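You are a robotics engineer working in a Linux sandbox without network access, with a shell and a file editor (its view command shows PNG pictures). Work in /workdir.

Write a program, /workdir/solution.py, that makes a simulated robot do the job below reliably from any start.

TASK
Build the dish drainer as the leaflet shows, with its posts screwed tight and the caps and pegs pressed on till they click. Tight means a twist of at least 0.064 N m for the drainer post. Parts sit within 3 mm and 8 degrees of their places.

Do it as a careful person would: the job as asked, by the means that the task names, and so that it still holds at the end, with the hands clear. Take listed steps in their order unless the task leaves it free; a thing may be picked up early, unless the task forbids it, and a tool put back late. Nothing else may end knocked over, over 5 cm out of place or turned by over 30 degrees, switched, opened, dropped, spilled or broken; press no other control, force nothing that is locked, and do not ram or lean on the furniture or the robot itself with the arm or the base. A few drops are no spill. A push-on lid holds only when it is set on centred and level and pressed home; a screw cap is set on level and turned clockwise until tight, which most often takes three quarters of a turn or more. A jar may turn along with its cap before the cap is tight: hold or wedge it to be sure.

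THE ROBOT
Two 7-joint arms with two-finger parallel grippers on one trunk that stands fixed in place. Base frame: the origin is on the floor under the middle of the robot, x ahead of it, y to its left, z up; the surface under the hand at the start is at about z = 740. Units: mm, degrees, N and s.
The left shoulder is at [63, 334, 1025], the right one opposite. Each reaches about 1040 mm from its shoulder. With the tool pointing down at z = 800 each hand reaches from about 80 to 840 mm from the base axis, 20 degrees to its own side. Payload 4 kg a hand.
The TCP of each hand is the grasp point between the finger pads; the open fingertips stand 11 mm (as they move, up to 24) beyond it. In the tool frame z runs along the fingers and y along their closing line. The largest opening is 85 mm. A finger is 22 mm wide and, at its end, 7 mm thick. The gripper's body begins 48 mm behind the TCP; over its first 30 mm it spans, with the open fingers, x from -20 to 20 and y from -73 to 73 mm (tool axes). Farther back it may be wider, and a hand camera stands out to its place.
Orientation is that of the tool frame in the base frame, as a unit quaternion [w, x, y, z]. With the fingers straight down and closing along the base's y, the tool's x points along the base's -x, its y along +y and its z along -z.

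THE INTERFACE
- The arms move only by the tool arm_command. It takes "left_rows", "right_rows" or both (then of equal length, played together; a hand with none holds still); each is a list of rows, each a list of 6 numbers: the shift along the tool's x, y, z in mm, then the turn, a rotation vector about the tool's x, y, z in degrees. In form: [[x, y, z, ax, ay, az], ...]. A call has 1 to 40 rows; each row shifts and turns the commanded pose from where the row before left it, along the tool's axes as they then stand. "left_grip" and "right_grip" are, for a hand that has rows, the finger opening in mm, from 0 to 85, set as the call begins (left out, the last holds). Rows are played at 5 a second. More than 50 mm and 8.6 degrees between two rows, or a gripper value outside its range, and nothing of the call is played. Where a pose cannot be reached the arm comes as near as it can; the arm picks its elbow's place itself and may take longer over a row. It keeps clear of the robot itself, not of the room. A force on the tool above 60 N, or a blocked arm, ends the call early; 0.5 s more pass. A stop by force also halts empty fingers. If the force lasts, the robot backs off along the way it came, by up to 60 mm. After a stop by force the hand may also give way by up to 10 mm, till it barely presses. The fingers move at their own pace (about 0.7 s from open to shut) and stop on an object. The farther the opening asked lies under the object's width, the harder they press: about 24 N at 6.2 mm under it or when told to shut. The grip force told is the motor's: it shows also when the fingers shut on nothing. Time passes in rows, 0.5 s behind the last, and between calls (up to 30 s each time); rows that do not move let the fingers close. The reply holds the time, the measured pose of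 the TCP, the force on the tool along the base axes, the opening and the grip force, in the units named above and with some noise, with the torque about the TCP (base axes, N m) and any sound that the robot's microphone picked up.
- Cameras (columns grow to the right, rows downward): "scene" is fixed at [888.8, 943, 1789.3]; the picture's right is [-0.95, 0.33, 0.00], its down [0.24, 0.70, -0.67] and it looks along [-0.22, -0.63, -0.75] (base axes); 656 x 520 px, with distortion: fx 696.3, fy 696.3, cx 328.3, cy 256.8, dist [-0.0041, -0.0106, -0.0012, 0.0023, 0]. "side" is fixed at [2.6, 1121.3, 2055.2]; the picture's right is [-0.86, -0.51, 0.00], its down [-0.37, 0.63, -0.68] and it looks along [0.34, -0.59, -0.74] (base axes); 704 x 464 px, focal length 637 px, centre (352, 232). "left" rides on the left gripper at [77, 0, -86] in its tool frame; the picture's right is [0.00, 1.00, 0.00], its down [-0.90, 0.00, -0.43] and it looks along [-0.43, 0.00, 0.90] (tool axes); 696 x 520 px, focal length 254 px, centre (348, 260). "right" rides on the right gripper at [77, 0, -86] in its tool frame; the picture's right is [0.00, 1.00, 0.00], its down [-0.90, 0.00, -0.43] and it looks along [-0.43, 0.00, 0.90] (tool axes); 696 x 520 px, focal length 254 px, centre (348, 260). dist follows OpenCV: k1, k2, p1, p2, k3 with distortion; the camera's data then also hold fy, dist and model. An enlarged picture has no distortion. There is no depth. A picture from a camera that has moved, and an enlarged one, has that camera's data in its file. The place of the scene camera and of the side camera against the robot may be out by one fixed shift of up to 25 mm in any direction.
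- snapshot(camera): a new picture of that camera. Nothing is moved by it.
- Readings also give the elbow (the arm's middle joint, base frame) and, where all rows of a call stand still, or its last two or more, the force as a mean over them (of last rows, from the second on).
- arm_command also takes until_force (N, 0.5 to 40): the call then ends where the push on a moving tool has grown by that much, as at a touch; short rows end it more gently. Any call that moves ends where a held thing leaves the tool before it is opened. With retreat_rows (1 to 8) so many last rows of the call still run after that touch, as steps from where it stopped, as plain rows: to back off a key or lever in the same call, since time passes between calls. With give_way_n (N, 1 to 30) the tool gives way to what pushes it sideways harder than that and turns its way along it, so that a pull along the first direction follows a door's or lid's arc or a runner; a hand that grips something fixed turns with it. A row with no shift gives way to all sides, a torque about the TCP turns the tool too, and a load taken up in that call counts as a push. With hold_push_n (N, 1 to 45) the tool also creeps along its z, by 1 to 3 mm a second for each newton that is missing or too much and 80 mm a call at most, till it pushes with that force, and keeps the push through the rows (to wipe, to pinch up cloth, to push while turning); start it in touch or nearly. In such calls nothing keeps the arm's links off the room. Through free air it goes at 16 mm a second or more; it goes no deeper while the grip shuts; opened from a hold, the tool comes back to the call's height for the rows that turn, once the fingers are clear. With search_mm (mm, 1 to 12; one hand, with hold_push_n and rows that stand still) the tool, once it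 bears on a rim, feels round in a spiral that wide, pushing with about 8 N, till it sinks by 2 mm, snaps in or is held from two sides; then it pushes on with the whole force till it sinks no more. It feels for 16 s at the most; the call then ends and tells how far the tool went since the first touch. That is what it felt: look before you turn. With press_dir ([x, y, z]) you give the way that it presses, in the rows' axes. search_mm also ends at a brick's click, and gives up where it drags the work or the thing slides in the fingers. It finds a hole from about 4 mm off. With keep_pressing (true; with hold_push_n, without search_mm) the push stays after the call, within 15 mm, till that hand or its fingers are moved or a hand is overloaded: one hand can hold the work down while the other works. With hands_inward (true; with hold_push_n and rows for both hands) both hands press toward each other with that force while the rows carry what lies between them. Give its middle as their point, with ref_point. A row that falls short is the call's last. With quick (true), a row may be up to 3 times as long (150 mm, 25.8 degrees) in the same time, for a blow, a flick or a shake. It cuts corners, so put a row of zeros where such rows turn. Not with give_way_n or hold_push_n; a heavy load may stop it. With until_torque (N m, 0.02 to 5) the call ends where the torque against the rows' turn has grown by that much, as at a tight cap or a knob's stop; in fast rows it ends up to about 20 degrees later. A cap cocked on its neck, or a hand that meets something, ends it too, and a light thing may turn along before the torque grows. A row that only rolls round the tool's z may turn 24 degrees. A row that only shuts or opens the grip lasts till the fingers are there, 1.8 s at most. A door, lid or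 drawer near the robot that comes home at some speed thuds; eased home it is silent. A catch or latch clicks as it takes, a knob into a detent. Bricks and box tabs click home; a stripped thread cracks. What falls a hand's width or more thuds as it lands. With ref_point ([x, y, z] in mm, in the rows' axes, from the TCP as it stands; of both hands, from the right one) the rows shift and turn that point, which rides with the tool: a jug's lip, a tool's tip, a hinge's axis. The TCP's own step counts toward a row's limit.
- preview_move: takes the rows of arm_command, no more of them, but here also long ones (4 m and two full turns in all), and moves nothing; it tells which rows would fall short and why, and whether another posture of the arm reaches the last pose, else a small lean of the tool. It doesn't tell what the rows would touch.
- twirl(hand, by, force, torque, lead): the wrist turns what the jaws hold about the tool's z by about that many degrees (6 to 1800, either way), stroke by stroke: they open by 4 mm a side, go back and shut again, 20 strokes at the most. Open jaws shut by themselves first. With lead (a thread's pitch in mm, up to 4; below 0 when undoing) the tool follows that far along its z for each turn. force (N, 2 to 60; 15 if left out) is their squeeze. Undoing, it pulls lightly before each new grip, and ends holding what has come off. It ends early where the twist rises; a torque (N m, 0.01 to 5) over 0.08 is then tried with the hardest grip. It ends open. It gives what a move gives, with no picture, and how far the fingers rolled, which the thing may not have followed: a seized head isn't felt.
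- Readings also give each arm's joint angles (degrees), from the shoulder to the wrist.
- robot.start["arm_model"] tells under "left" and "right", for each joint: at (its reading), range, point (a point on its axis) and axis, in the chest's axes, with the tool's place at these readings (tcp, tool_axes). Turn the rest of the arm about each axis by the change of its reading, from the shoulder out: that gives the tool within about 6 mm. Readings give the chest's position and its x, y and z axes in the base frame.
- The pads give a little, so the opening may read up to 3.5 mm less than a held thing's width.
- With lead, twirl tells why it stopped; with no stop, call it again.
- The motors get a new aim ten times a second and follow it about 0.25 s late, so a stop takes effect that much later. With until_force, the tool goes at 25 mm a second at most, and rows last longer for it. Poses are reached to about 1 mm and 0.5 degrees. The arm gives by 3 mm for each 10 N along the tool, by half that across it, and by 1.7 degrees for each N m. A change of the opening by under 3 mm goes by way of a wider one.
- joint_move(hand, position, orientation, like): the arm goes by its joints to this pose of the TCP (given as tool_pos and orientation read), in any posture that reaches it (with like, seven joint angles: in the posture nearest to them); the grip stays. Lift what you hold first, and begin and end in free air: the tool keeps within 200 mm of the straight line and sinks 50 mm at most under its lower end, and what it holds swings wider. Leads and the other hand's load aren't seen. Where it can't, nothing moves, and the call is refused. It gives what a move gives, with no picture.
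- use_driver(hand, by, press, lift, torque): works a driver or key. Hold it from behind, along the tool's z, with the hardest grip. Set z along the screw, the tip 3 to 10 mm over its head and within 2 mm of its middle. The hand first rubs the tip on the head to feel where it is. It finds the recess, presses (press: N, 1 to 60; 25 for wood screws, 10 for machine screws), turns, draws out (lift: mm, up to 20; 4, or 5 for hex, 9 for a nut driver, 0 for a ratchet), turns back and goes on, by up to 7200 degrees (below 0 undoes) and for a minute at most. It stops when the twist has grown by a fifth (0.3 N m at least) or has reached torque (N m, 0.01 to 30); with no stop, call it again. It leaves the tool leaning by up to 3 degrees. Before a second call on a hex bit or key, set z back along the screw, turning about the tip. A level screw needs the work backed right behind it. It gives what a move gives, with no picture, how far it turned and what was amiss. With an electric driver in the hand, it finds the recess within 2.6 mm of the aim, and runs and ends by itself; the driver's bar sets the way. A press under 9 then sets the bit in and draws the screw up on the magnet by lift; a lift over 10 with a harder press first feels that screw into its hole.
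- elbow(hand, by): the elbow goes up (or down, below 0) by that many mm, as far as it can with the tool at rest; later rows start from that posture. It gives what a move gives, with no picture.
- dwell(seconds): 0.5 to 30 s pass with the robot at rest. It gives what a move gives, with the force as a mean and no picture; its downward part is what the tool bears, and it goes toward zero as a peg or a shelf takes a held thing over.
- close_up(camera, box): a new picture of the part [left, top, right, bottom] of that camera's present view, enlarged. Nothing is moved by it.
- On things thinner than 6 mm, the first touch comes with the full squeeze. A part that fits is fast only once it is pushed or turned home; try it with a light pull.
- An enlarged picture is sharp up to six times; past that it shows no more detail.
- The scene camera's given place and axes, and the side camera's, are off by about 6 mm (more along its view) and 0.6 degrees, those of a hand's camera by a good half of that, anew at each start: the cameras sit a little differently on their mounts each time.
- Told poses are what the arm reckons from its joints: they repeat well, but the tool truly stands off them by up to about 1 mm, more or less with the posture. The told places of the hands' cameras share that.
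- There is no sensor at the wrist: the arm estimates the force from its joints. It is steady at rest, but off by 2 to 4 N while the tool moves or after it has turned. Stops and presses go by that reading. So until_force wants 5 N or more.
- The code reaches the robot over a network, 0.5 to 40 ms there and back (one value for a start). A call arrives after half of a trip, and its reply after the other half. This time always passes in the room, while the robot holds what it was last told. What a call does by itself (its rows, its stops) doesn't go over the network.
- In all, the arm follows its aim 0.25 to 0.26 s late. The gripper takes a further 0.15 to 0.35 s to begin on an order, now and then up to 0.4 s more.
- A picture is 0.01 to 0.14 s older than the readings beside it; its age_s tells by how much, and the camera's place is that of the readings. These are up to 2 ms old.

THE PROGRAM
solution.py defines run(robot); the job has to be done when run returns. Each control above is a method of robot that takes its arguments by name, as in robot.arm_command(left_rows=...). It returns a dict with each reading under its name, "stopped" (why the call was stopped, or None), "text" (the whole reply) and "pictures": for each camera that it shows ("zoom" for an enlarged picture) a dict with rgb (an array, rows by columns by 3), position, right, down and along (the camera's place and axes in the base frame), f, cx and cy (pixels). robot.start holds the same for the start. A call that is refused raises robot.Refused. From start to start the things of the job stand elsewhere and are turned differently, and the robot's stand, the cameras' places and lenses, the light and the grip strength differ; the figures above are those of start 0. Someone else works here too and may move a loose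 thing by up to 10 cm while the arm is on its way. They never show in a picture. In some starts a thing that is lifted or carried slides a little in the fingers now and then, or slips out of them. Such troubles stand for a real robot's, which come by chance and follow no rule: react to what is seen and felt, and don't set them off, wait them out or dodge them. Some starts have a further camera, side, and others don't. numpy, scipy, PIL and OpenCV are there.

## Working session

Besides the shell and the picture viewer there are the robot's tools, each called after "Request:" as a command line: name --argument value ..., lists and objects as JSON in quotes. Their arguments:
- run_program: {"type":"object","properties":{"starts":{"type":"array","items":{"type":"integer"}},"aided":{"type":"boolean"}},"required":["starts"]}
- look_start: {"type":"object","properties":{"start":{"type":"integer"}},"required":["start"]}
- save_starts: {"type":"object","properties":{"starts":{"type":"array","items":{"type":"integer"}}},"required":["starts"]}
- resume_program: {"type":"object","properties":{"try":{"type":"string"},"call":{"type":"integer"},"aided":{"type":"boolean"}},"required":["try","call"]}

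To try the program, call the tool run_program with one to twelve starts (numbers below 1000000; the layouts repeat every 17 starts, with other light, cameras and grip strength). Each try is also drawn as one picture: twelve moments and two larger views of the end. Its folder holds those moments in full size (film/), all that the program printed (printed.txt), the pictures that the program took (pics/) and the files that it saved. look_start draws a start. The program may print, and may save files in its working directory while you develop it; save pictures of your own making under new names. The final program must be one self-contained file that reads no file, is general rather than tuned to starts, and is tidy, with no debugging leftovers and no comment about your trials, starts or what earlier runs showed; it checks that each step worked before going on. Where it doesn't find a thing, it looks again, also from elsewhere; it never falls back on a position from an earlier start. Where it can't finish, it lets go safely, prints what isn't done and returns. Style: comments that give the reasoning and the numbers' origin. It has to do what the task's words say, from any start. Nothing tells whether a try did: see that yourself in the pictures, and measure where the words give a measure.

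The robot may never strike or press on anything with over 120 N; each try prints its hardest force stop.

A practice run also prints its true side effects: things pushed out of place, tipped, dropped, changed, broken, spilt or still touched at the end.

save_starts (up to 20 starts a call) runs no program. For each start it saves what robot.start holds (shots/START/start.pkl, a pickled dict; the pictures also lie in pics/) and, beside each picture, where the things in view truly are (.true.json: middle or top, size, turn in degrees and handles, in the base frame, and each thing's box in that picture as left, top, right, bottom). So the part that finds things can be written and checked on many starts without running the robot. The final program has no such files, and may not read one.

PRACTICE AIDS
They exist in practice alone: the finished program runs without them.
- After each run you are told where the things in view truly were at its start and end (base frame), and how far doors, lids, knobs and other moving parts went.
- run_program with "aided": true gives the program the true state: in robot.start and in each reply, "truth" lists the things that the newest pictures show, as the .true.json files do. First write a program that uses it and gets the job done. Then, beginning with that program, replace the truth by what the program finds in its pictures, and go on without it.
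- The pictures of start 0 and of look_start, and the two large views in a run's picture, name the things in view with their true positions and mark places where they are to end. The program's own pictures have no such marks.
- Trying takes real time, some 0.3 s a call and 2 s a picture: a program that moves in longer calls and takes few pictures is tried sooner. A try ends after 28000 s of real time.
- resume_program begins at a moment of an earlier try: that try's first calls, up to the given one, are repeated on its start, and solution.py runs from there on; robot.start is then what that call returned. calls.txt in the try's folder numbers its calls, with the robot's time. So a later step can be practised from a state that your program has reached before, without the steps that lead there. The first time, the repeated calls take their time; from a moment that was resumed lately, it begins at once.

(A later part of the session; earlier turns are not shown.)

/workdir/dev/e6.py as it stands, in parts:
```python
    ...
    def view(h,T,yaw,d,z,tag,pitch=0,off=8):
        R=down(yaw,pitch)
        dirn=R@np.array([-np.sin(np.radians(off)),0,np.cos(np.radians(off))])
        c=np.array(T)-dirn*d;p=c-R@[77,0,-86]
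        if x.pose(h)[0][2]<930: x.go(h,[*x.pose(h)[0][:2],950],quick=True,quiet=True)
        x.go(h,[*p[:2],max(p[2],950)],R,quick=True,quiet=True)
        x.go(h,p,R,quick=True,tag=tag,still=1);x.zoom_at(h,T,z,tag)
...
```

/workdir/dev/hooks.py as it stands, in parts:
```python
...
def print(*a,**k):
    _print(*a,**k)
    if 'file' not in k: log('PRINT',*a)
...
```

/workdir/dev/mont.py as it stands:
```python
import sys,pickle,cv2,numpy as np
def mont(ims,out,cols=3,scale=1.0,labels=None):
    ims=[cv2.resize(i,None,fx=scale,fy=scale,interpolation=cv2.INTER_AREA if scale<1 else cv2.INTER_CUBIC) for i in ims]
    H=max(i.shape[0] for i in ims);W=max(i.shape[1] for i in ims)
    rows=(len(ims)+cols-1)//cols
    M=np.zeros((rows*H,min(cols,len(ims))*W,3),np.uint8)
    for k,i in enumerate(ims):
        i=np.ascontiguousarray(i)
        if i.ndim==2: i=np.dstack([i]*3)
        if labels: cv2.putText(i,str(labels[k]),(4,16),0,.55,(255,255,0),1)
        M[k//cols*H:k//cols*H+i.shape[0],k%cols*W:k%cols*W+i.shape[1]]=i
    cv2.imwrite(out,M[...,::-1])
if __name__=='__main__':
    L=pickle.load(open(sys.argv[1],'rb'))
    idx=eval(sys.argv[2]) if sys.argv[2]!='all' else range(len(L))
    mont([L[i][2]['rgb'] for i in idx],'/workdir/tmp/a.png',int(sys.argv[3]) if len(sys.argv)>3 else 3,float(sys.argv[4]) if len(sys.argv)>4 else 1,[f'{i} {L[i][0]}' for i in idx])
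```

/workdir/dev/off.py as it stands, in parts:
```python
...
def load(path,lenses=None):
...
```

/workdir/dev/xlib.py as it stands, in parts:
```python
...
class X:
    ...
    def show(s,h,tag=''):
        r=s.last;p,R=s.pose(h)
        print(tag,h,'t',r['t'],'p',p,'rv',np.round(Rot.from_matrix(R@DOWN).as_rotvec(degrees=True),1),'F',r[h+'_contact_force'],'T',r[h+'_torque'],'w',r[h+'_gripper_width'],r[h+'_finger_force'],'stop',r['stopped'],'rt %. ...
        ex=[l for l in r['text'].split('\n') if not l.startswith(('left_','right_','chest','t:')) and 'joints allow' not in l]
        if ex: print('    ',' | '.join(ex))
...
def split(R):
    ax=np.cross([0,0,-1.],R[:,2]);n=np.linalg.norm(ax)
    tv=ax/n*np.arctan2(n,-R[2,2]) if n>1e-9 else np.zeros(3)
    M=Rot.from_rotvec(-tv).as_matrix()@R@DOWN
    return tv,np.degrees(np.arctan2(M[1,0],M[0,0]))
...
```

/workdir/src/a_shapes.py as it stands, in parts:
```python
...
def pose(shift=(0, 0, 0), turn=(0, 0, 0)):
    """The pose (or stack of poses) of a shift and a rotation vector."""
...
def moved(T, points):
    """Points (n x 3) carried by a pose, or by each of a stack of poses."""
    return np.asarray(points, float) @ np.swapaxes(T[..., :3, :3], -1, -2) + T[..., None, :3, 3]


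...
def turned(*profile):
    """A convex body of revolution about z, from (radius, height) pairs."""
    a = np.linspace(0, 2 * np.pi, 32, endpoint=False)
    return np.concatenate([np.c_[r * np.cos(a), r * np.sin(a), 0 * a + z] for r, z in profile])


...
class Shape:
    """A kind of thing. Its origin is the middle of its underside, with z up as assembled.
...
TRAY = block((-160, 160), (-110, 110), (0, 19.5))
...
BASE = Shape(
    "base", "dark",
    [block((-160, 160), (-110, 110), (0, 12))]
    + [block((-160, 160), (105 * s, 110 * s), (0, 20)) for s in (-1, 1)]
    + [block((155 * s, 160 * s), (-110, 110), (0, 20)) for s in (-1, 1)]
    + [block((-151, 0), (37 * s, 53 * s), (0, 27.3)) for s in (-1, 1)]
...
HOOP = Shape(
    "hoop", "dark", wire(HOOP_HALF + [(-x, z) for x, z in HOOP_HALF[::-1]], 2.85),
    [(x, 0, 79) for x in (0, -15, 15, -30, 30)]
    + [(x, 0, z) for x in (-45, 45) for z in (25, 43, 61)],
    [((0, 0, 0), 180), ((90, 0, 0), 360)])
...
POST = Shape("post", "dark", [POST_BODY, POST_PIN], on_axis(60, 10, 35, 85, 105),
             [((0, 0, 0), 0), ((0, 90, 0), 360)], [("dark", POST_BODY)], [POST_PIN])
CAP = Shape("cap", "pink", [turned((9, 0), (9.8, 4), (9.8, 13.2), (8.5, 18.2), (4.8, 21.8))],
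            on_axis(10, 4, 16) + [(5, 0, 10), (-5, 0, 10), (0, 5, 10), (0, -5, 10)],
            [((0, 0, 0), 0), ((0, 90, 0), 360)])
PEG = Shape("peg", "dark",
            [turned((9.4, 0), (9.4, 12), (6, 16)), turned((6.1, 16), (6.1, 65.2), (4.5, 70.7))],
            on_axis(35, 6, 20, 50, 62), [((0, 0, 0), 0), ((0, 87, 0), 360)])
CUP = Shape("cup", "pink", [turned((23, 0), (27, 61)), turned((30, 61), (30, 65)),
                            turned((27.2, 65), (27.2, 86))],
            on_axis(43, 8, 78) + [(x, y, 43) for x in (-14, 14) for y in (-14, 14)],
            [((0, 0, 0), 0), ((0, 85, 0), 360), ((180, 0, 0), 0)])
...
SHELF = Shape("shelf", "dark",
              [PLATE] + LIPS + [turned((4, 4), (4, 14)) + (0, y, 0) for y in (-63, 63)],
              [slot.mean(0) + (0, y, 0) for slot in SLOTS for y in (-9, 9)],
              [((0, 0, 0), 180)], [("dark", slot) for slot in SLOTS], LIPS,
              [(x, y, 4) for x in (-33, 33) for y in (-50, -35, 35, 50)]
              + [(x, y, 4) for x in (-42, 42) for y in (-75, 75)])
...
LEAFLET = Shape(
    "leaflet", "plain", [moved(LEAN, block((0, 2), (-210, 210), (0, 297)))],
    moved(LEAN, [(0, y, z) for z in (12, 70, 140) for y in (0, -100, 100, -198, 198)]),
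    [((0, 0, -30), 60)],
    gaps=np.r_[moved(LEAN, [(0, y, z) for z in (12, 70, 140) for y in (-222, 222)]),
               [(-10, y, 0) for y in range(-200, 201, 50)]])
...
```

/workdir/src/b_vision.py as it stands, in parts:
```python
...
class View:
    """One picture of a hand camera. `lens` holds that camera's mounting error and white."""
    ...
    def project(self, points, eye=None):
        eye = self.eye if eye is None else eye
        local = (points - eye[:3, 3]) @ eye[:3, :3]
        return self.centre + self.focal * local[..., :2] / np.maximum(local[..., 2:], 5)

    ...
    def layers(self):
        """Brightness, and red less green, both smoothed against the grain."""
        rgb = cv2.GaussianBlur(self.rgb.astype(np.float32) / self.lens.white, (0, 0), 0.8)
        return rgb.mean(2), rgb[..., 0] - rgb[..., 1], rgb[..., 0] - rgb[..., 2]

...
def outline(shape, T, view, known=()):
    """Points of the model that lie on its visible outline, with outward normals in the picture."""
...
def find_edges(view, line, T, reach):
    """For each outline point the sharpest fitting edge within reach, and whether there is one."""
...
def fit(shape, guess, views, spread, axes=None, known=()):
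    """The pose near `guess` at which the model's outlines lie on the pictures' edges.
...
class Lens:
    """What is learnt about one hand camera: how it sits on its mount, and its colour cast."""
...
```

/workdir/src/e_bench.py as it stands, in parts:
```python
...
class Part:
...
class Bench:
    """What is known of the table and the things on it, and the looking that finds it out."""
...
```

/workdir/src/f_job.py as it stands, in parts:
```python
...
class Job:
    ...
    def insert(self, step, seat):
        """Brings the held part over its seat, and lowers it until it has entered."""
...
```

Request:
run_program --starts '[11,3]'

```text
start 11: the program ran to its end; ended at 436 s after 361 calls; force stops 0; side effects: none; picture: runs/013_start11/film.png
truly, at the start (base frame, mm): drainer base middle [524.0, -18.0, 753.0], turned -93.0 degrees; plate hoop middle [505.0, 374.0, 789.0], turned -90.0 degrees; plate hoop middle [505.0, 332.0, 789.0], turned -90.0 degrees; plate hoop middle [505.0, 290.0, 789.0], turned -90.0 degrees; plate hoop middle [505.0, 248.0, 789.0], turned -90.0 degrees; plate hoop middle [505.0, 206.0, 789.0], turned -90.0 degrees; drainer shelf middle [489.0, -287.0, 767.0], turned -85.0 degrees; cutlery cup middle [762.0, -353.0, 783.0], turned -12.0 degrees; drainer post middle [625.0, 372.0, 812.0], turned -90.0 degrees; ball cap middle [331.0, 98.0, 751.0], turned 135.0 degrees; drainer post middle [625.0, 317.0, 812.0], turned -90.0 degrees; ball cap middle [582.0, 194.0, 759.0], turned 176.0 degrees; drainer post middle [625.0, 262.0, 812.0], turned -90.0 degrees; ball cap middle [386.0, 352.0, 759.0], turned 146.0 degrees; drainer post middle [625.0, 207.0, 812.0], turned -90.0 degrees; ball cap middle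 [371.0, -61.0, 751.0], turned 92.0 degrees
truly, at the end (base frame, mm): drainer base middle [524.0, -18.0, 753.0], turned -93.0 degrees; plate hoop middle [525.0, -4.0, 793.0], turned -93.0 degrees; plate hoop middle [526.0, 27.0, 793.0], turned -93.0 degrees; plate hoop middle [528.0, 58.0, 793.0], turned -93.0 degrees; plate hoop middle [530.0, 89.0, 793.0], turned -93.0 degrees; plate hoop middle [531.0, 120.0, 793.0], turned -93.0 degrees; drainer shelf middle [489.0, -287.0, 767.0], turned -85.0 degrees; cutlery cup middle [762.0, -353.0, 783.0], turned -12.0 degrees; drainer post middle [625.0, 372.0, 812.0], turned -90.0 degrees; ball cap middle [331.0, 98.0, 751.0], turned 135.0 degrees; drainer post middle [625.0, 317.0, 812.0], turned -90.0 degrees; ball cap middle [582.0, 194.0, 759.0], turned 176.0 degrees; drainer post middle [625.0, 262.0, 812.0], turned -90.0 degrees; ball cap middle [386.0, 352.0, 759.0], turned 146.0 degrees; drainer post middle [429.0, -151.0, 822.0], turned -132.0 degrees; ball cap middle [371.0, -61.0, 751.0], turned 92.0 degrees
SEATED hoop 0.88 [ 1.  -0.9 -0.4] [-0.7 -0.1  0. ]
SEATED hoop 0.86 [ 0.7 -0.9 -0.5] [-0.7 -0.3 -0.3]
SEATED hoop 0.86 [ 0.4 -0.6 -0.4] [-0.6 -0.4  0. ]
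SEATED hoop 0.9 [ 0.2  0.2 -0.8] [-0.1  0.  -0.5]
SEATED hoop 0.89 [ 0.5 -0.3 -0.4] [-0.4 -0.2 -0. ]
SEATED post 0.93 [-0.3 -0.7 -2.5] [-0.4  0.3 -0.1]
end t 436 real 1025 calls 361

start 3: the program ran to its end; ended at 442 s after 364 calls; force stops 0; side effects: none; picture: runs/013_start3/film.png
truly, at the start (base frame, mm): drainer base middle [424.0, -56.0, 753.0], turned -90.0 degrees; plate hoop middle [405.0, 324.0, 789.0], turned -90.0 degrees; plate hoop middle [405.0, 282.0, 789.0], turned -90.0 degrees; plate hoop middle [405.0, 240.0, 789.0], turned -90.0 degrees; plate hoop middle [405.0, 198.0, 789.0], turned -90.0 degrees; plate hoop middle [405.0, 156.0, 789.0], turned -90.0 degrees; drainer shelf middle [429.0, -345.0, 767.0], turned 100.0 degrees; cutlery cup middle [542.0, -563.0, 783.0], turned -175.0 degrees; drainer post middle [525.0, 323.0, 812.0], turned -90.0 degrees; ball cap middle [236.0, 360.0, 751.0], turned -113.0 degrees; drainer post middle [525.0, 268.0, 812.0], turned -90.0 degrees; ball cap middle [362.0, 357.0, 759.0], turned 75.0 degrees; drainer post middle [525.0, 213.0, 812.0], turned -90.0 degrees; ball cap middle [492.0, 208.0, 759.0], turned -145.0 degrees; drainer post middle [525.0, 158.0, 812.0], turned -90.0 degrees; ball cap middle [395.0, 458.0, 751.0], turned 94.0 degrees
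truly, at the end (base frame, mm): drainer base middle [424.0, -56.0, 753.0], turned -90.0 degrees; plate hoop middle [423.0, -43.0, 793.0], turned -90.0 degrees; plate hoop middle [423.0, -11.0, 793.0], turned -90.0 degrees; plate hoop middle [423.0, 19.0, 793.0], turned -90.0 degrees; plate hoop middle [422.0, 50.0, 793.0], turned -90.0 degrees; plate hoop middle [422.0, 81.0, 793.0], turned -90.0 degrees; drainer shelf middle [429.0, -345.0, 767.0], turned 100.0 degrees; cutlery cup middle [542.0, -563.0, 783.0], turned -175.0 degrees; drainer post middle [525.0, 323.0, 812.0], turned -90.0 degrees; ball cap middle [236.0, 360.0, 751.0], turned -113.0 degrees; drainer post middle [525.0, 268.0, 812.0], turned -90.0 degrees; ball cap middle [362.0, 357.0, 759.0], turned 75.0 degrees; drainer post middle [525.0, 213.0, 812.0], turned -90.0 degrees; ball cap middle [492.0, 208.0, 759.0], turned -145.0 degrees; drainer post middle [337.0, -195.0, 822.0], turned -133.0 degrees; ball cap middle [395.0, 458.0, 751.0], turned 94.0 degrees
SEATED hoop 0.86 [ 0.4  0.6 -0.6] [ 0.6  0.6 -0.1]
SEATED hoop 0.87 [ 0.1 -0.2 -0.6] [-0.5 -0.  -0.2]
SEATED hoop 0.9 [ 0.6 -0.4 -0.5] [-0.7 -0.3 -0.4]
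SEATED hoop 0.87 [ 0.6 -0.2 -0.3] [-0.4 -0.1 -0.3]
SEATED hoop 0.88 [ 0.1  0.6 -0.7] [ 0.4 -0.  -0.6]
SEATED post 0.86 [-1.3 -1.6 -3.6] [-0.9  0.7 -0.5]
end t 442 real 1059 calls 364
```

```bash
cd /workdir; L=runs/013_start11/log.txt; grep -n "====" $L; awk '/==== install hoop 1 /{exit} /==== install/{p=1} p' $L | cut -c1-215; awk '/==== install post 5 /{p=1} p' $L | grep -v look | cut -c1-230
```

```text
106:  77   97.5 ==== install hoop 0 real 205
182: 117  164.1 ==== install hoop 1 real 345
241: 159  200.6 ==== install hoop 2 real 441
297: 198  234.9 ==== install hoop 3 real 520
355: 239  270.2 ==== install hoop 4 real 614
412: 279  307.4 ==== install post 5 real 718
512: 361  435.9 ==== install post 6 real 1025
  77   97.5 ==== install hoop 0 real 205
  77   97.5 parts 
      post [625.2 262.8 813.4] lean 0 
      post [625.3 318.  808.4] lean 0 
      post [625.1 372.8 813.8] lean 0 
      post [625.2 207.5 813. ] lean 0 
      hoop [505.4 290.3 787.8] lean 0 
      hoop [505.5 206.1 787.9] lean 0 
      hoop [505.3 332.2 787.9] lean 0 
      hoop [505.4 248.2 787.8] lean 0 
      hoop [505.4 374.1 787.9] lean 0 
      shelf [ 489.7 -286.6  767.7] lean 0 
      cup [ 762.9 -352.6  783.8] lean 1 
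      cap [331.4  98.  751.9] lean 1 
      cap [371.9 -61.2 752.4] lean 1 
      cap [582.7 194.2 759.7] lean 1 
      cap [386.6 351.8 758.9] lean 1 
      peg [ 601.4 -437.1  784.1] lean 0 
      peg [ 795.2 -251.8  776.4] lean 1 
 base [524.4 -17.6 740.3] [ -0.   -0.  -92.8] leaflet [710.6  35.2 742.7] [0.  0.  2.5] ['[ 0.7 -0.5  3.3] [-0.5 -0.  -0.2]', '[-1.   1.3  4.6] [ 0.1 -0.   0. ]']
  78  128.9 l travel/move 3 {'left_grip': 85.0} [450.8 260.5 948.3] y135 t[0. 0.] F [0.5, -1.2, -0.4] w 85.3 0.1 j7 78 ey 100 
  79  130.1 l travel/move 3  [450.9 260.1 948.2] y135 t[-0. -0.] F [1.4, -0.6, 0.5] w 85.3 0.1 j7 78 ey 101 
  80  130.1 look left f867
  81  132.1 l travel/move 3 {'left_grip': 85.0} [442.3 146.6 916.7] y105 t[17.  4.] F [-0.9, -1.5, -1.3] w 85.3 0.0 j7 79 ey 18 
  82  133.9 l travel/move 3  [440.8 144.8 916.7] y105 t[17.  5.] F [0.7, -0.9, -0.5] w 85.3 0.0 j7 79 ey 17 
  83  133.9 look left f826
  83  133.9   fit#29 examine hoop [80, 83] a0.89 n253 c [504.7 206.2 788.3] lean 0.2 d [-0.8  0.1  0.4] [0.  0.2 0. ]
  83  133.9 plan hoop True 0.2s ('left', np.float64(1.5), '[504.7 206.2 837. ] y-180 t[-0.  0.]', '[-0.  0. 89.] [  0. 180.   0.]')
  84  135.8 l travel/move 5 {'left_grip': 26.0} [505.4 205.5 876.4] y-180 t[0. 0.] F [-1.4, 0.5, -1.7] w 25.9 0.1 j7 34 ey 30 
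  85  136.9 l travel/move 3  [504.1 206.8 868.3] y180 t[-0. -0.] F [1.3, -0.7, 0.0] w 25.9 0.0 j7 36 ey 30 
  86  136.9 look left f728
  86  136.9   fit#30 take hoop [86] a0.95 n143 c [506.2 206.1 788.9] lean 0.0 d [ 1.5 -0.1 -0. ] [-0. -0.  0.]
  87  137.9 l settle/take 2  [505.8 205.3 868.4] y180 t[-0.  0.] F [1.1, -0.1, -0.7] w 25.9 0.1 j7 36 ey 31 
  88  138.8 l settle/take 2  [506.3 206.3 868.6] y-180 t[ 0. -0.] F [0.9, -0.6, 0.0] w 25.9 0.1 j7 35 ey 31 
  89  139.8 l settle/take 2  [506.7 206.1 867.7] y180 t[-0.  0.] F [1.4, 0.3, -0.2] w 25.9 0.0 j7 36 ey 32 
  90  141.7 l lower/take 7  [506.4 206.3 836.2] y180 t[-0.  0.] F [-1.2, -0.9, 0.5] w 25.9 0.1 j7 38 ey 25 
  91  142.8 l set_fingers/take 1 {'left_grip': 0.0} [506.3 206.3 836.1] y180 t[-0.  0.] F [-1.3, -0.9, 0.2] w 5.8 37.4 j7 38 ey 25 
  92  144.3 l take/install 5  [506.5 206.4 860.4] y180 t[-0.  0.] F [-1.1, 0.4, -3.0] w 5.8 37.7 j7 36 ey 31 
  93  145.7 l travel/move 3  [506.9 205.9 941.4] y180 t[-0.  0.] F [-0.5, -0.5, -2.3] w 5.8 37.4 j7 32 ey 48 
  94  147.2 l travel/move 3  [531.  120.4 940.9] y177 t[0. 0.] F [-0.6, -0.4, -1.8] w 5.8 37.5 j7 21 ey 25 
  95  148.5 l travel/move 4  [531.6 120.4 883.5] y177 t[-0. -0.] F [-1.3, 0.6, -1.3] w 5.8 37.1 j7 24 ey 10 
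  96  150.3 r travel/move 4 {'right_grip': 85.0} [ 592.  -138.2  950.3] y-150 t[31. 18.] F [-4.1, 1.1, 0.0] w 85.3 0.1 j7 39 ey -265 
  97  151.4 r travel/move 3  [ 590.8 -137.6  949.2] y-151 t[31. 18.] F [-4.1, 0.5, 0.1] w 85.3 0.0 j7 39 ey -267 
  98  151.4 look left f254
  99  151.4 look left f610
  99  151.4   fit#31 base_in drainer [98] a0.85 n89 c [524.6 -16.8 750.3] lean 0.1 d [0.2 0.8 0.3] [ 0.1 -0.1 -0. ]
 100  151.4 look right f503
 100  151.4   fit#32 base_in drainer [100] a0.88 n103 c [523.6 -17.7 749.5] lean 0.1 d [-1.  -0.9 -0.8] [-0.  -0.1 -0.1]
 100  151.4   fit#33 look_at_held hoop [99, 100] a0.89 n166 c [531.3 120.6 836.1] lean 0.4 d [-0.4 -0.2  0.2] [-0.2  0.1  0.2]
 101  152.9 l settle/carry 3  [532.2 119.8 863.3] y177 t[0. 0.] F [-1.2, -0.1, -1.6] w 5.8 37.1 j7 25 ey 7 
 102  153.8 l settle/carry 2  [532.2 120.4 863.8] y178 t[-0. -0.] F [-1.5, -0.6, -1.7] w 5.8 37.7 j7 25 ey 7 
 103  154.7 l settle/carry 2  [531.6 121.1 863.7] y177 t[0. 0.] F [-0.9, -0.6, -1.9] w 5.8 37.5 j7 25 ey 8 
 104  154.7 look left f254
 105  154.7 look left f612
 105  154.7   fit#34 base_in drainer [104] a0.94 n93 c [524.6 -17.3 750.3] lean 0.2 d [-0.  -0.5  0. ] [ 0.1 -0.   0. ]
 106  154.7 look right f503
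 106  154.7   fit#35 base_in drainer [106] a0.89 n105 c [523.7 -17.7 749.4] lean 0.2 d [-0.9 -0.4 -0.9] [-0.1 -0.1 -0.2]
 106  154.7   fit#36 look_at_held hoop [105, 106] a0.89 n160 c [530.5 121.3 816.4] lean 0.1 d [-0.3  0.4 -0.3] [-0.2  0.2 -0. ]
 107  155.9 l settle/insert 2  [532.6 120.  861.2] y177 t[ 0. -0.] F [-1.8, 0.0, -2.1] w 5.8 37.9 j7 25 ey 6 
 108  158.2 l lower/insert 9  [532.2 120.2 840.8] y177 t[ 0. -0.] F [1.4, 0.1, 1.3] w 5.8 37.0 j7 26 ey 1 
 109  160.8 l press/insert 10 {'hold_push_n': 12} [532.5 119.8 840.1] y177 t[ 0. -0.] F [-1.1, 0.6, 11.1] w 5.8 37.8 j7 26 ey 1 
 110  160.8 look left f254
 111  160.8 look left f610
 111  160.8   fit#37 base_in drainer [110] a0.92 n79 c [524.2 -17.1 750.2] lean 0.2 d [-0.4  0.2 -0.2] [ 0. -0. -0.]
 112  160.8 look right f503
 112  160.8   fit#38 base_in drainer [112] a0.87 n97 c [523.6 -17.8 749.5] lean 0.2 d [-0.6 -0.7 -0.7] [-0.  -0.  -0.1]
 112  160.8   fit#39 look_at_held hoop [111, 112] a0.79 n132 c [531.7 120.3 792.6] lean 0.3 d [-0.  -0.2  0.2] [-0.1 -0.1  0.1]
 113  162.6 l set_fingers/let_go 1 {'left_grip': 20.0} [532.4 119.8 840.1] y177 t[ 0. -0.] F [1.0, -0.1, 1.0] w 20.2 0.0 j7 26 ey 1 
 114  164.1 l install/install 5  [532.8 120.5 879.8] y177 t[ 0. -0.] F [0.1, -1.6, -2.7] w 20.2 0.0 j7 24 ey 12 
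 115  164.1 look left f254
 116  164.1 look left f751
 116  164.1   fit#40 base_in drainer [115] a0.89 n84 c [524.6 -16.9 750.5] lean 0.2 d [0.4 0.2 0.3] [ 0. -0.  0.]
 117  164.1 look right f503
 117  164.1   fit#41 base_in drainer [117] a0.92 n99 c [523.7 -17.8 749.4] lean 0.2 d [-0.9 -0.9 -1. ] [-0.1 -0.  -0.1]
 117  164.1   fit#42 install hoop [116, 117] a0.88 n242 c [532.2 120.4 793.7] lean 0.5 d [ 0.9 -0.4 -0.4] [-0.7 -0.   0. ]
 117  164.1 PRINT SEATED hoop 0.88 [ 1.  -0.9 -0.4] [-0.7 -0.1  0. ]
 279  307.4 ==== install post 5 real 718
 280  309.4 l travel/move 3 {'left_grip': 85.0} [551.2 187.9 974.1] y-165 t[-0. -0.] F [-0.2, -1.3, -0.4] w 85.0 0.1 j7 5 ey 87 
 281  310.5 l travel/move 3  [551.2 187.7 973.9] y-165 t[-0. -0.] F [-0.2, -1.6, -0.2] w 85.0 0.2 j7 5 ey 87 
 283  311.7 l travel/move 3 {'left_grip': 85.0} [543.2 289.9 918.3] y-135 t[-13. -13.] F [-0.3, -2.4, 0.8] w 85.0 0.1 j7 10 ey 144 
 284  312.9 l travel/move 3  [544.  289.6 918.4] y-135 t[-12. -13.] F [-1.6, -1.1, -0.2] w 85.0 0.2 j7 10 ey 142 
 285  312.9   fit#99 examine post [282, 285] a0.98 n97 c [625.5 206.7 807.4] lean 1.5 d [ 0.2 -0.8 -5.6] [-1.5 -0.4 -0.6]
 285  312.9 plan post True 0.2s ('left', np.float64(2.3), '[625.5 206.7 854.4] y-137 t[-0.  0.]', '[ -0.   0. 111.] [  0. 180.   0.]')
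 286  314.8 l travel/move 2 {'left_grip': 34.0} [625.8 206.4 911.6] y-137 t[-0.  0.] F [-2.3, 0.1, -1.1] w 34.6 0.1 j7 -21 ey 92 
 287  315.9 l travel/move 3  [625.6 206.9 909.3] y-137 t[ 0. -0.] F [-1.6, -0.7, -0.5] w 34.6 0.1 j7 -21 ey 90 
 288  315.9   fit#100 take post [288] a0.97 n55 c [624.5 207.1 807.4] lean 0.5 d [-0.9  0.4 -0. ] [-0.4  0.4  0.1]
 289  316.9 l settle/take 2  [624.8 207.3 909.3] y-137 t[-0.  0.] F [-0.4, -1.9, 0.2] w 34.6 0.0 j7 -20 ey 93 
 290  319.6 l lower/take 11  [625.  208.  853.7] y-137 t[-0.  0.] F [-0.1, 0.8, 0.7] w 34.6 0.0 j7 -18 ey 82 
 291  320.9 l set_fingers/take 1 {'left_grip': 0.0} [624.9 208.  853.6] y-137 t[-0.  0.] F [0.1, 0.9, 0.4] w 14.0 40.0 j7 -18 ey 82 
 292  322.5 l take/install 5  [625.5 207.6 878.5] y-137 t[-0.  0.] F [-0.4, -1.1, -2.0] w 14.0 40.0 j7 -19 ey 86 
 293  324.3 r travel/park 4  [ 350.1 -450.3 1020.2] y-180 t[ 0. -0.] F [-3.4, -1.0, -0.7] w 85.3 0.0 j7 26 ey -331 
 294  325.4 r travel/park 3  [ 350.3 -450.2 1020.2] y180 t[-0.  0.] F [-3.0, -1.4, -0.1] w 85.3 0.0 j7 25 ey -331 
 295  326.6 l travel/move 3  [624.6 208.3 964.2] y-137 t[-0.  0.] F [0.9, 0.8, -1.4] w 14.0 39.9 j7 -23 ey 106 
 296  329.3 l travel/move 11  [ 430.8 -152.3  962.8] y177 t[0. 0.] F [-1.3, 1.4, -2.1] w 14.0 39.5 j7 -22 ey -13 
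 297  330.6 l travel/move 4  [ 429.7 -150.4  904.2] y177 t[ 0. -0.] F [-0.8, 0.9, -0.6] w 14.0 39.4 j7 -20 ey -27 
 298  332.2 r travel/move 3 {'right_grip': 85.0} [ 489.4 -409.3  970.6] y-150 t[31. 18.] F [-3.6, 1.6, -0.7] w 85.3 0.1 j7 64 ey -415 
 299  333.4 r travel/move 3  [ 489.1 -409.2  970.8] y-150 t[31. 18.] F [-2.8, 0.9, -0.9] w 85.3 0.0 j7 64 ey -416 
 301  333.4   fit#101 base_in drainer [300] a0.61 n247 c [524.  -18.  749.7] lean 0.1 d [-0.4 -0.3  0.4] [-0.   0.   0.1]
 302  333.4   fit#102 base_in drainer [302] a0.66 n133 c [523.8 -16.1 748.8] lean 0.0 d [-0.2  1.9 -0.8] [-0.1  0.1  0.1]
 303  334.9 l settle/carry 4  [ 430.7 -151.7  879.1] y176 t[0. 1.] F [0.1, 1.3, 0.4] w 14.0 39.8 j7 -18 ey -33 
 305  334.9   fit#104 base_in drainer [304] a0.58 n151 c [524.3 -18.1 749.6] lean 0.1 d [ 0.3 -0.1 -0. ] [-0.   0.1  0.1]
 306  334.9   fit#105 base_in drainer [306] a0.66 n129 c [523.8 -16.1 749. ] lean 0.1 d [-0.5  2.  -0.6] [-0.  0.  0.]
 307  336.1 l settle/insert 2  [ 431.7 -152.6  878.2] y177 t[0. 1.] F [-1.5, 0.9, 0.8] w 14.0 40.0 j7 -18 ey -33 
 308  337.0 l settle/insert 2  [ 431.1 -151.7  878.1] y176 t[0. 1.] F [-1.0, 0.7, 0.1] w 14.0 39.8 j7 -18 ey -33 
 309  339.3 l lower/insert 7  [ 430.6 -151.7  866.6] y176 t[0. 1.] F [-1.5, 0.8, 0.9] w 14.0 40.0 j7 -18 ey -35 !! stopped in row 7 (left hand): the force on the tool changed by as much as was asked; the commanded pose now lies on
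 310  341.8 l press/insert 10 {'hold_push_n': 8} [ 430.7 -151.6  866.6] y176 t[0. 1.] F [-3.3, 1.2, 6.7] w 14.0 40.2 j7 -18 ey -35 
 312  341.8   fit#107 base_in drainer [311] a0.53 n96 c [524.7 -18.  749.5] lean 0.1 d [ 0.5  0.1 -0.1] [-0.   0.1  0.3]
 312  341.8   fit#108 base_in drainer [311] a0.55 n100 c [524.7 -18.1 749.5] lean 0.1 d [ 0.4  0.  -0.1] [-0.   0.1  0.2]
 313  341.8   fit#109 base_in drainer [313] a0.65 n126 c [523.9 -16.1 748.7] lean 0.0 d [-0.4  2.  -0.9] [-0.  0.  0.]
 314  343.8 l set_fingers/let_go 1 {'left_grip': 28.0} [ 430.6 -151.7  866.6] y176 t[0. 1.] F [-1.4, 1.0, 0.5] w 27.7 0.1 j7 -18 ey -35 
 315  345.1 l travel/move 2  [ 430.9 -151.2  921.7] y177 t[0. 1.] F [0.1, -1.2, 0.3] w 27.7 0.0 j7 -21 ey -19 
 316  346.7 l travel/move 5 {'left_grip': 28.0} [ 429.5 -151.4  927.3] y-120 t[-0. -0.] F [-0.3, -0.3, -0.9] w 27.7 0.1 j7 -80 ey -38 
 317  347.8 l travel/move 3  [ 430.3 -151.1  917.1] y-120 t[-0. -0.] F [0.6, 0.0, 0.8] w 27.7 0.1 j7 -80 ey -40 
 318  349.3 l screw/install 5  [ 429.  -150.7  868.1] y-120 t[-0.  0.] F [-0.6, 0.2, 0.1] w 27.7 0.1 j7 -78 ey -52 
 319  350.2 l settle/screw 2  [ 429.9 -151.3  868.3] y-120 t[ 0. -0.] F [0.0, -0.1, 0.8] w 27.7 0.1 j7 -78 ey -53 
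 320  351.1 l settle/screw 2  [ 430.  -151.2  868.3] y-120 t[-0.  0.] F [0.1, 0.8, 0.1] w 27.7 0.2 j7 -78 ey -52 
 321  352.4 l set_fingers/screw 1 {'left_grip': 0.0} [ 430.1 -151.3  868.4] y-120 t[-0.  0.] F [0.7, 0.3, 0.1] w 14.0 39.5 j7 -78 ey -52 
 322  355.9 l screw/install 14  [ 430.2 -151.6  868. ] y20 t[ 0. -0.] F [0.1, -0.6, 0.7] w 14.0 39.7 j7 74 ey 162 
 323  357.2 l set_fingers/screw 1 {'left_grip': 28.0} [ 430.2 -151.7  868.1] y20 t[ 0. -0.] F [1.2, 0.3, 0.7] w 28.4 0.1 j7 74 ey 161 
 324  360.9 l screw/install 15  [ 429.2 -151.6  867.9] y-120 t[-0.  0.] F [0.8, 1.4, -2.4] w 28.4 0.1 j7 -88 ey -4 
 325  361.9 l settle/screw 2  [ 429.6 -151.   868.1] y-120 t[-0.  0.] F [0.5, 0.8, -1.8] w 28.4 0.1 j7 -88 ey -3 
 326  363.0 l set_fingers/screw 1 {'left_grip': 0.0} [ 430.4 -150.6  867.9] y-120 t[-0. -0.] F [1.9, 0.2, -1.5] w 14.0 40.0 j7 -88 ey -3 
 327  366.7 l screw/install 14  [ 428.1 -151.6  867.8] y20 t[0. 0.] F [-4.7, -2.4, -1.3] w 14.0 39.8 j7 81 ey 152 
 328  368.4 l set_fingers/screw 1 {'left_grip': 28.0} [ 428.1 -151.6  867.8] y20 t[-0.  0.] F [-0.4, 0.0, -1.6] w 28.4 0.0 j7 81 ey 152 
 329  372.3 l screw/install 15  [ 431.8 -150.1  867.8] y-120 t[ 0. -0.] F [-0.1, 0.3, -0.3] w 28.4 0.1 j7 -84 ey -24 
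 330  373.2 l settle/screw 2  [ 429.1 -151.5  868.7] y-120 t[ 0. -0.] F [1.2, 0.7, -2.4] w 28.4 0.1 j7 -84 ey -24 
 331  374.1 l settle/screw 2  [ 430.2 -151.4  868.1] y-120 t[-0.  0.] F [0.6, 0.0, -1.9] w 28.4 0.0 j7 -83 ey -23 
 332  375.0 l settle/screw 2  [ 429.4 -150.8  867.7] y-120 t[0. 0.] F [0.4, -0.4, -2.1] w 28.4 0.0 j7 -84 ey -24 
 333  376.5 l set_fingers/screw 1 {'left_grip': 0.0} [ 429.3 -150.7  867.8] y-120 t[0. 0.] F [-0.1, 0.0, -1.6] w 14.0 40.0 j7 -84 ey -24 
 334  380.2 l screw/install 14  [ 428.7 -151.4  867.3] y20 t[0. 0.] F [-3.1, -4.2, 0.2] w 14.0 39.9 j7 80 ey 153 
 335  382.2 l set_fingers/screw 1 {'left_grip': 28.0} [ 428.8 -151.4  867.4] y19 t[0. 0.] F [-0.4, -0.6, -0.3] w 27.7 0.1 j7 80 ey 153 
 336  386.0 l screw/install 15  [ 430.1 -151.2  868.5] y-119 t[-0.  0.] F [-1.2, 1.4, 0.3] w 27.7 0.0 j7 -86 ey -13 
 337  387.0 l settle/screw 2  [ 429.6 -150.8  867.5] y-120 t[ 0. -0.] F [-0.2, 0.4, 0.3] w 27.7 0.1 j7 -86 ey -14 
 338  387.9 l settle/screw 2  [ 430.  -150.7  868. ] y-120 t[-0.  0.] F [-1.4, -0.2, -1.3] w 27.7 0.0 j7 -86 ey -13 
 339  388.8 l settle/screw 2  [ 429.4 -151.7  867.9] y-120 t[-0.  0.] F [-1.2, 0.6, -1.6] w 27.7 0.0 j7 -86 ey -13 
 340  390.1 l set_fingers/screw 1 {'left_grip': 0.0} [ 429.2 -151.6  868.1] y-120 t[-0.  0.] F [-1.8, 0.7, -1.6] w 14.0 40.2 j7 -86 ey -13 
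 341  393.8 l screw/install 14  [ 429.9 -151.3  867.6] y20 t[-0.  0.] F [-1.1, -1.3, 0.4] w 14.0 39.5 j7 80 ey 154 
 342  394.9 l set_fingers/screw 1 {'left_grip': 28.0} [ 430.  -151.4  868.8] y20 t[-0.  0.] F [-0.6, -0.5, 0.8] w 27.7 0.1 j7 80 ey 154 
 343  398.7 l screw/install 15  [ 429.3 -151.4  867.1] y-120 t[-0. -0.] F [-0.4, -0.2, -1.3] w 27.7 0.0 j7 -85 ey -17 
 344  399.6 l settle/screw 2  [ 430.2 -151.1  868.1] y-120 t[0. 0.] F [-1.3, -1.5, -1.0] w 27.7 0.0 j7 -85 ey -17 
 345  400.5 l settle/screw 2  [ 430.  -151.2  868.3] y-120 t[0. 0.] F [-1.3, -1.5, -1.2] w 27.7 0.0 j7 -85 ey -17 
 346  401.7 l set_fingers/screw 1 {'left_grip': 0.0} [ 429.9 -151.1  868.3] y-120 t[-0.  0.] F [-1.3, -1.0, -2.1] w 14.0 39.5 j7 -85 ey -16 
 347  406.0 l screw/install 14  [ 430.1 -150.9  868. ] y20 t[-0. -0.] F [0.6, -0.8, 0.6] w 14.0 39.6 j7 79 ey 156 
 348  407.9 l set_fingers/screw 1 {'left_grip': 28.0} [ 429.3 -151.4  867.8] y20 t[-0. -0.] F [-1.1, -0.8, -0.2] w 27.7 0.1 j7 79 ey 156 
 349  411.7 l screw/install 15  [ 429.8 -151.7  868.1] y-120 t[0. 0.] F [-0.1, 0.0, -0.7] w 27.7 0.0 j7 -85 ey -17 
 350  412.6 l settle/screw 2  [ 429.9 -151.6  868.6] y-120 t[0. 0.] F [0.2, -0.3, -0.7] w 27.7 0.1 j7 -85 ey -17 
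 351  413.6 l settle/screw 2  [ 429.8 -150.1  867.5] y-120 t[0. 0.] F [0.9, -0.2, -0.3] w 27.7 0.1 j7 -85 ey -17 
 352  414.5 l settle/screw 2  [ 429.9 -151.5  868.8] y-120 t[ 0. -1.] F [1.2, 1.1, -0.2] w 27.7 0.1 j7 -85 ey -17 
 353  415.8 l set_fingers/screw 1 {'left_grip': 0.0} [ 429.5 -151.3  868.9] y-120 t[ 0. -0.] F [-0.4, 1.3, 0.2] w 14.0 39.8 j7 -85 ey -17 
 354  419.4 l screw/install 14  [ 429.6 -151.3  868.8] y20 t[-0. -0.] F [-0.3, 0.6, -0.1] w 14.0 40.0 j7 81 ey 151 
 355  420.6 l set_fingers/screw 1 {'left_grip': 28.0} [ 429.5 -151.4  868.9] y20 t[-0. -0.] F [0.1, 0.0, -0.8] w 27.7 0.1 j7 81 ey 151 
 356  423.1 l screw/install 10  [ 429.8 -151.6  867.7] y160 t[ 0. -0.] F [0.9, -1.3, -1.4] w 27.7 0.0 j7 -10 ey 1 
 357  434.4 l screw/install twirl  [ 429.2 -151.4  867.5] y159 t[ 0. -0.] F [1.8, -0.1, -0.6] w 21.2 0.1 j7 -9 ey 3 !! fingers rolled: 1.0 | strokes: 2 | stopped: the twist at the wrist rose to the torque asked for
 358  435.9 l install/install 5  [ 429.6 -151.2  912.5] y159 t[ 0. -0.] F [-0.7, -1.4, -2.0] w 21.2 0.1 j7 -11 ey 16 
 360  435.9   fit#111 base_in drainer [359] a0.66 n306 c [523.9 -17.8 749.1] lean 0.0 d [ 0.  -1.7  0.4] [ 0.  -0.  -0.2]
 361  435.9   fit#112 base_in drainer [361] a0.66 n128 c [523.5 -16.2 748.5] lean 0.1 d [-0.4  1.6 -0.6] [-0.  0.  0.]
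 361  435.9   fit#113 install post [360, 361] a0.93 n118 c [ 428.6 -151.1  817.8] lean 0.5 d [-0.3 -0.  -2.5] [ 0.3  0.3 -0.1]
 361  435.9 PRINT SEATED post 0.93 [-0.3 -0.7 -2.5] [-0.4  0.3 -0.1]
 361  435.9 ==== install post 6 real 1025
 361  435.9 PRINT end t 436 real 1025 calls 361
```

```bash
cd /workdir; cat > dev/lib.py <<'E'
import pickle,json,time,sys,glob,gzip,os
for f in sorted(glob.glob('/workdir/src/[a-f]_*.py')): exec(compile(open(f).read(),f,'exec'))
sys.path.insert(0,'/workdir/dev')
from mont import mont
np.set_printoptions(precision=2,suppress=True,linewidth=170)
SH={s.name:s for s in (BASE,HOOP,POST,CAP,PEG,CUP,SHELF,LEAFLET)}
def rdir(run): return glob.glob(f'/workdir/runs/{run}*')[0]
def getv(run,n):
    d=pickle.load(open(f'{rdir(run)}/v/{n:04d}.pkl','rb'));v=View.__new__(View);v.__dict__=d
    l=Lens();l.__dict__=d['lens'];v.lens=l;v.smooth=np.dstack(v.layers()[:2]);return v
def getf(run,k):
    F=pickle.load(open(f'{rdir(run)}/f/{k:04d}.pkl','rb'));V=[]
    for n,told,extra,err in F['views']:
        v=getv(run,n);v.told=told;v.hand_pieces=v.hand_pieces[:len(v.hand_pieces)]+list(extra);v.lens.error=err;V.append(v)
    F['views']=V;F['shape']=SH.get(F['shape']) or Shape('x','dark',[TRAY],marks=F['marks']);F['known']=[k.astype(float) for k in F['known']];return F
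def draw(view,items,known=(),mask=True):
    im=view.rgb.copy()
    if mask:
        for c in cv2.findContours(view.fingers,cv2.RETR_LIST,cv2.CHAIN_APPROX_NONE)[0]: cv2.drawContours(im,[c],-1,(0,120,255),1)
    for shape,T in items:
        line=outline(shape,T,view,known)
        if len(line.points)<2: continue
        e,ok=find_edges(view,line,T,1.2)
        for u,k in zip(view.project(moved(T,line.points)),ok): cv2.circle(im,tuple(int(round(v)) for v in u),1,(0,255,0) if k else (255,255,0),-1)
    return im
def truth(s):
    D={}
    for f in glob.glob(f'/workdir/shots/{s%17}/pics/*.true.json'):
        for t in json.load(open(f))['things']: D[(t['name'],tuple(t['centre']))]=t
    return list(D.values())
def getbench(run,n=None):
    f=sorted(glob.glob(rdir(run)+'/state*.gz'))[0] if n is None else f'{rdir(run)}/state{n:04d}.gz'
    S=pickle.load(gzip.open(f));b=Bench(None);b.table,b.ground,b.base,b.leaflet=S['table'],S['ground'],S['base'],S['leaflet']
    b.loose=[Part(SH[n],T) for n,T in S['loose']];b.fitted=[(SH[n],T) for n,T in S['fitted']];b.S=S;return b
E
cat > dev/show.py <<'E'
# show.py RUN item... ; item = fit number, or vN for a plain view
exec(open('/workdir/dev/lib.py').read())
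ims=[];lab=[];run=sys.argv[1]
for a in sys.argv[2:]:
    if ':' in a: run,a=a.split(':')
    if a[0]=='v': ims.append(getv(run,int(a[1:])).rgb);lab.append(a)
    else:
        F=getf(run,int(a))
        for v in F['views']: ims.append(draw(v,[(F['shape'],F['pose'])],F['known']));lab.append(f'#{a} v{v.n}')
mont(ims,'/workdir/tmp/a.png',3 if len(ims)!=4 else 2,float(os.environ.get('S',.85)),lab)
E
python3 dev/show.py 013_start11 99 101 102 104 113 33
```

```text
(no output)
```

View /workdir/tmp/a.png

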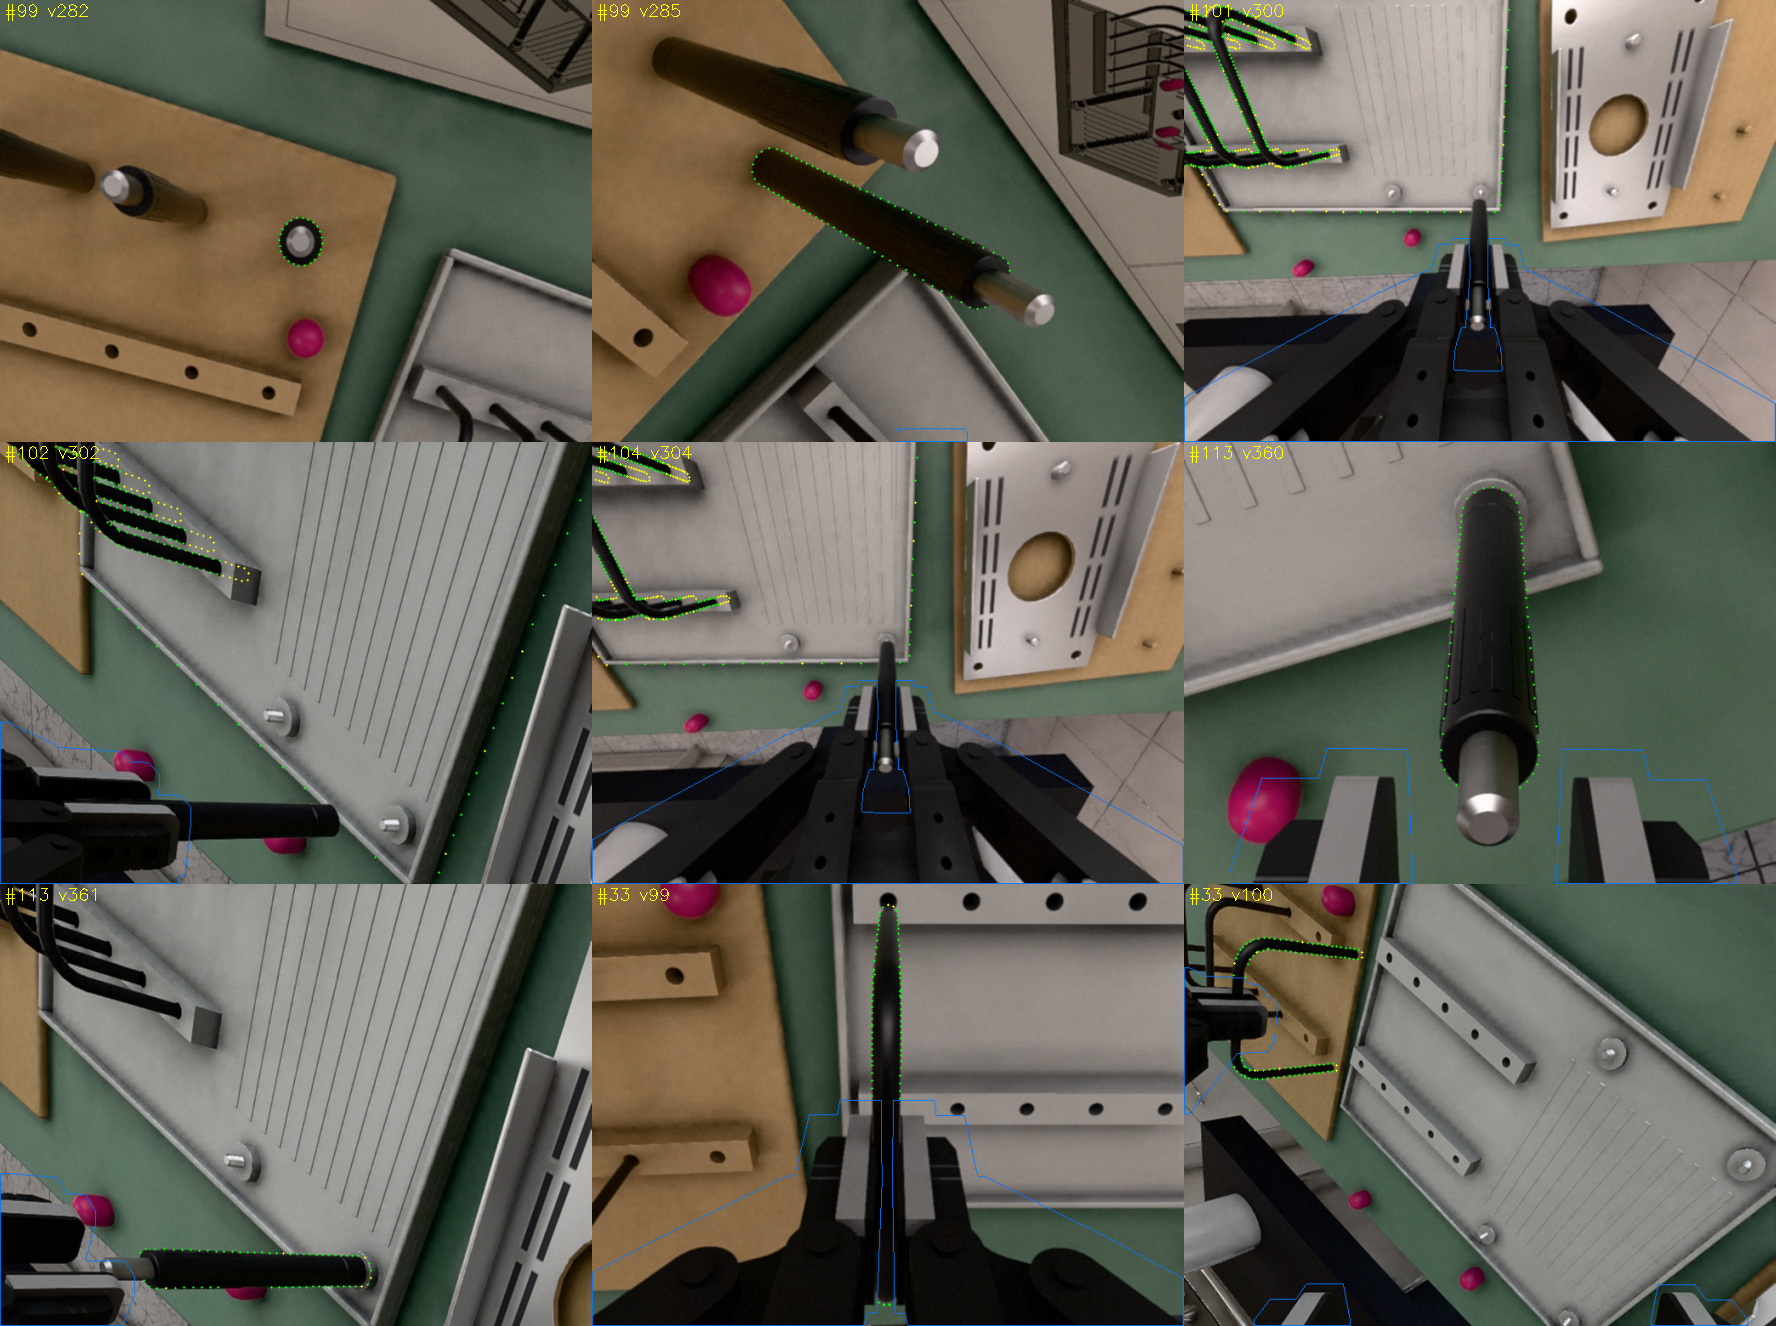

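```bash
cd /workdir; cat > dev/t13.py <<'E'
exec(open('/workdir/dev/lib.py').read())
ims=[]
for run,k,z in (('013_start11',99,748),('013_start11',113,757),('013_start3',99,748),('013_start3',113,757)):
    try: F=getf(run,k)
    except Exception as e: continue
    if F['shape'] is not POST: print(run,k,F['shape'].name);continue
    out=[]
    for H in range(106,115):
        sh=Shape('p','dark',[turned((7,0),(7,H))],screens=[turned((4,H),(4,128))])
        g=pose((*F['pose'][:2,3],z));f=fit(sh,g,F['views'],(1.1,1.1,.01,.2,.2,.1))
        out.append('%d:%.2f'%(H,f.agreement))
        if H==110: G=f.pose
    print(run,k,out)
    for v in F['views']:
        im=v.rgb.copy()
        for r,h,c in ((7,0,(0,255,0)),(7,110,(0,255,0)),(4,110,(255,0,0)),(4,126,(255,255,0)),(2.5,128,(0,255,255))):
            for u in v.project(moved(G,turned((r,h)))): cv2.circle(im,tuple(int(round(a)) for a in u),0,c,-1)
        for h in (0,118):
            u=v.project(moved(G,[(0,0,h)]))[0];ims.append(cv2.getRectSubPix(im,(140,140),(float(round(u[0]))+.5,float(round(u[1]))+.5)))
mont(ims,'tmp/a.png',4,3)
E
python3 dev/t13.py; grep "fit#.*post" runs/013_start3/log.txt
```

```text
013_start11 99 ['106:0.96', '107:0.95', '108:0.95', '109:0.97', '110:0.97', '111:0.95', '112:0.91', '113:0.90', '114:0.90']
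013_start11 113 ['106:0.90', '107:0.92', '108:0.93', '109:0.95', '110:0.93', '111:0.93', '112:0.90', '113:0.87', '114:0.87']
013_start3 99 ['106:0.93', '107:0.92', '108:0.93', '109:0.94', '110:0.95', '111:0.94', '112:0.90', '113:0.89', '114:0.88']
 284  317.6   fit#99 examine post [281, 284] a0.96 n95 c [524.8 157.  807.9] lean 1.5 d [ 0.  -1.3 -2.2] [-1.7  0.1 -0.2]
 287  320.5   fit#100 take post [287] a0.90 n55 c [524.5 157.8 807.8] lean 0.5 d [-0.3  0.7 -0.1] [-0.4  0.4 -0.1]
 303  338.9   fit#103 look_at_held post [302, 303] a0.88 n73 c [ 335.8 -194.1  859.9] lean 0.9 d [-0.5 -0.1 -2.4] [-0.1  0.5  0.2]
 309  342.1   fit#106 look_at_held post [308, 309] a0.96 n75 c [ 336.2 -195.1  840.2] lean 0.7 d [ 0.3  0.1 -2.9] [-0.2  0.4  0.1]
 316  348.8   fit#109 look_at_held post [315, 316] a0.96 n71 c [ 337.2 -194.7  826.1] lean 0.5 d [ 0.4 -0.2 -0.1] [ 0.4  0.3 -0.1]
 364  442.3   fit#112 install post [363, 364] a0.86 n102 c [ 336.4 -194.   816.9] lean 1.0 d [-0.6  0.5 -3.6] [ 0.7  0.9 -0.5]
```

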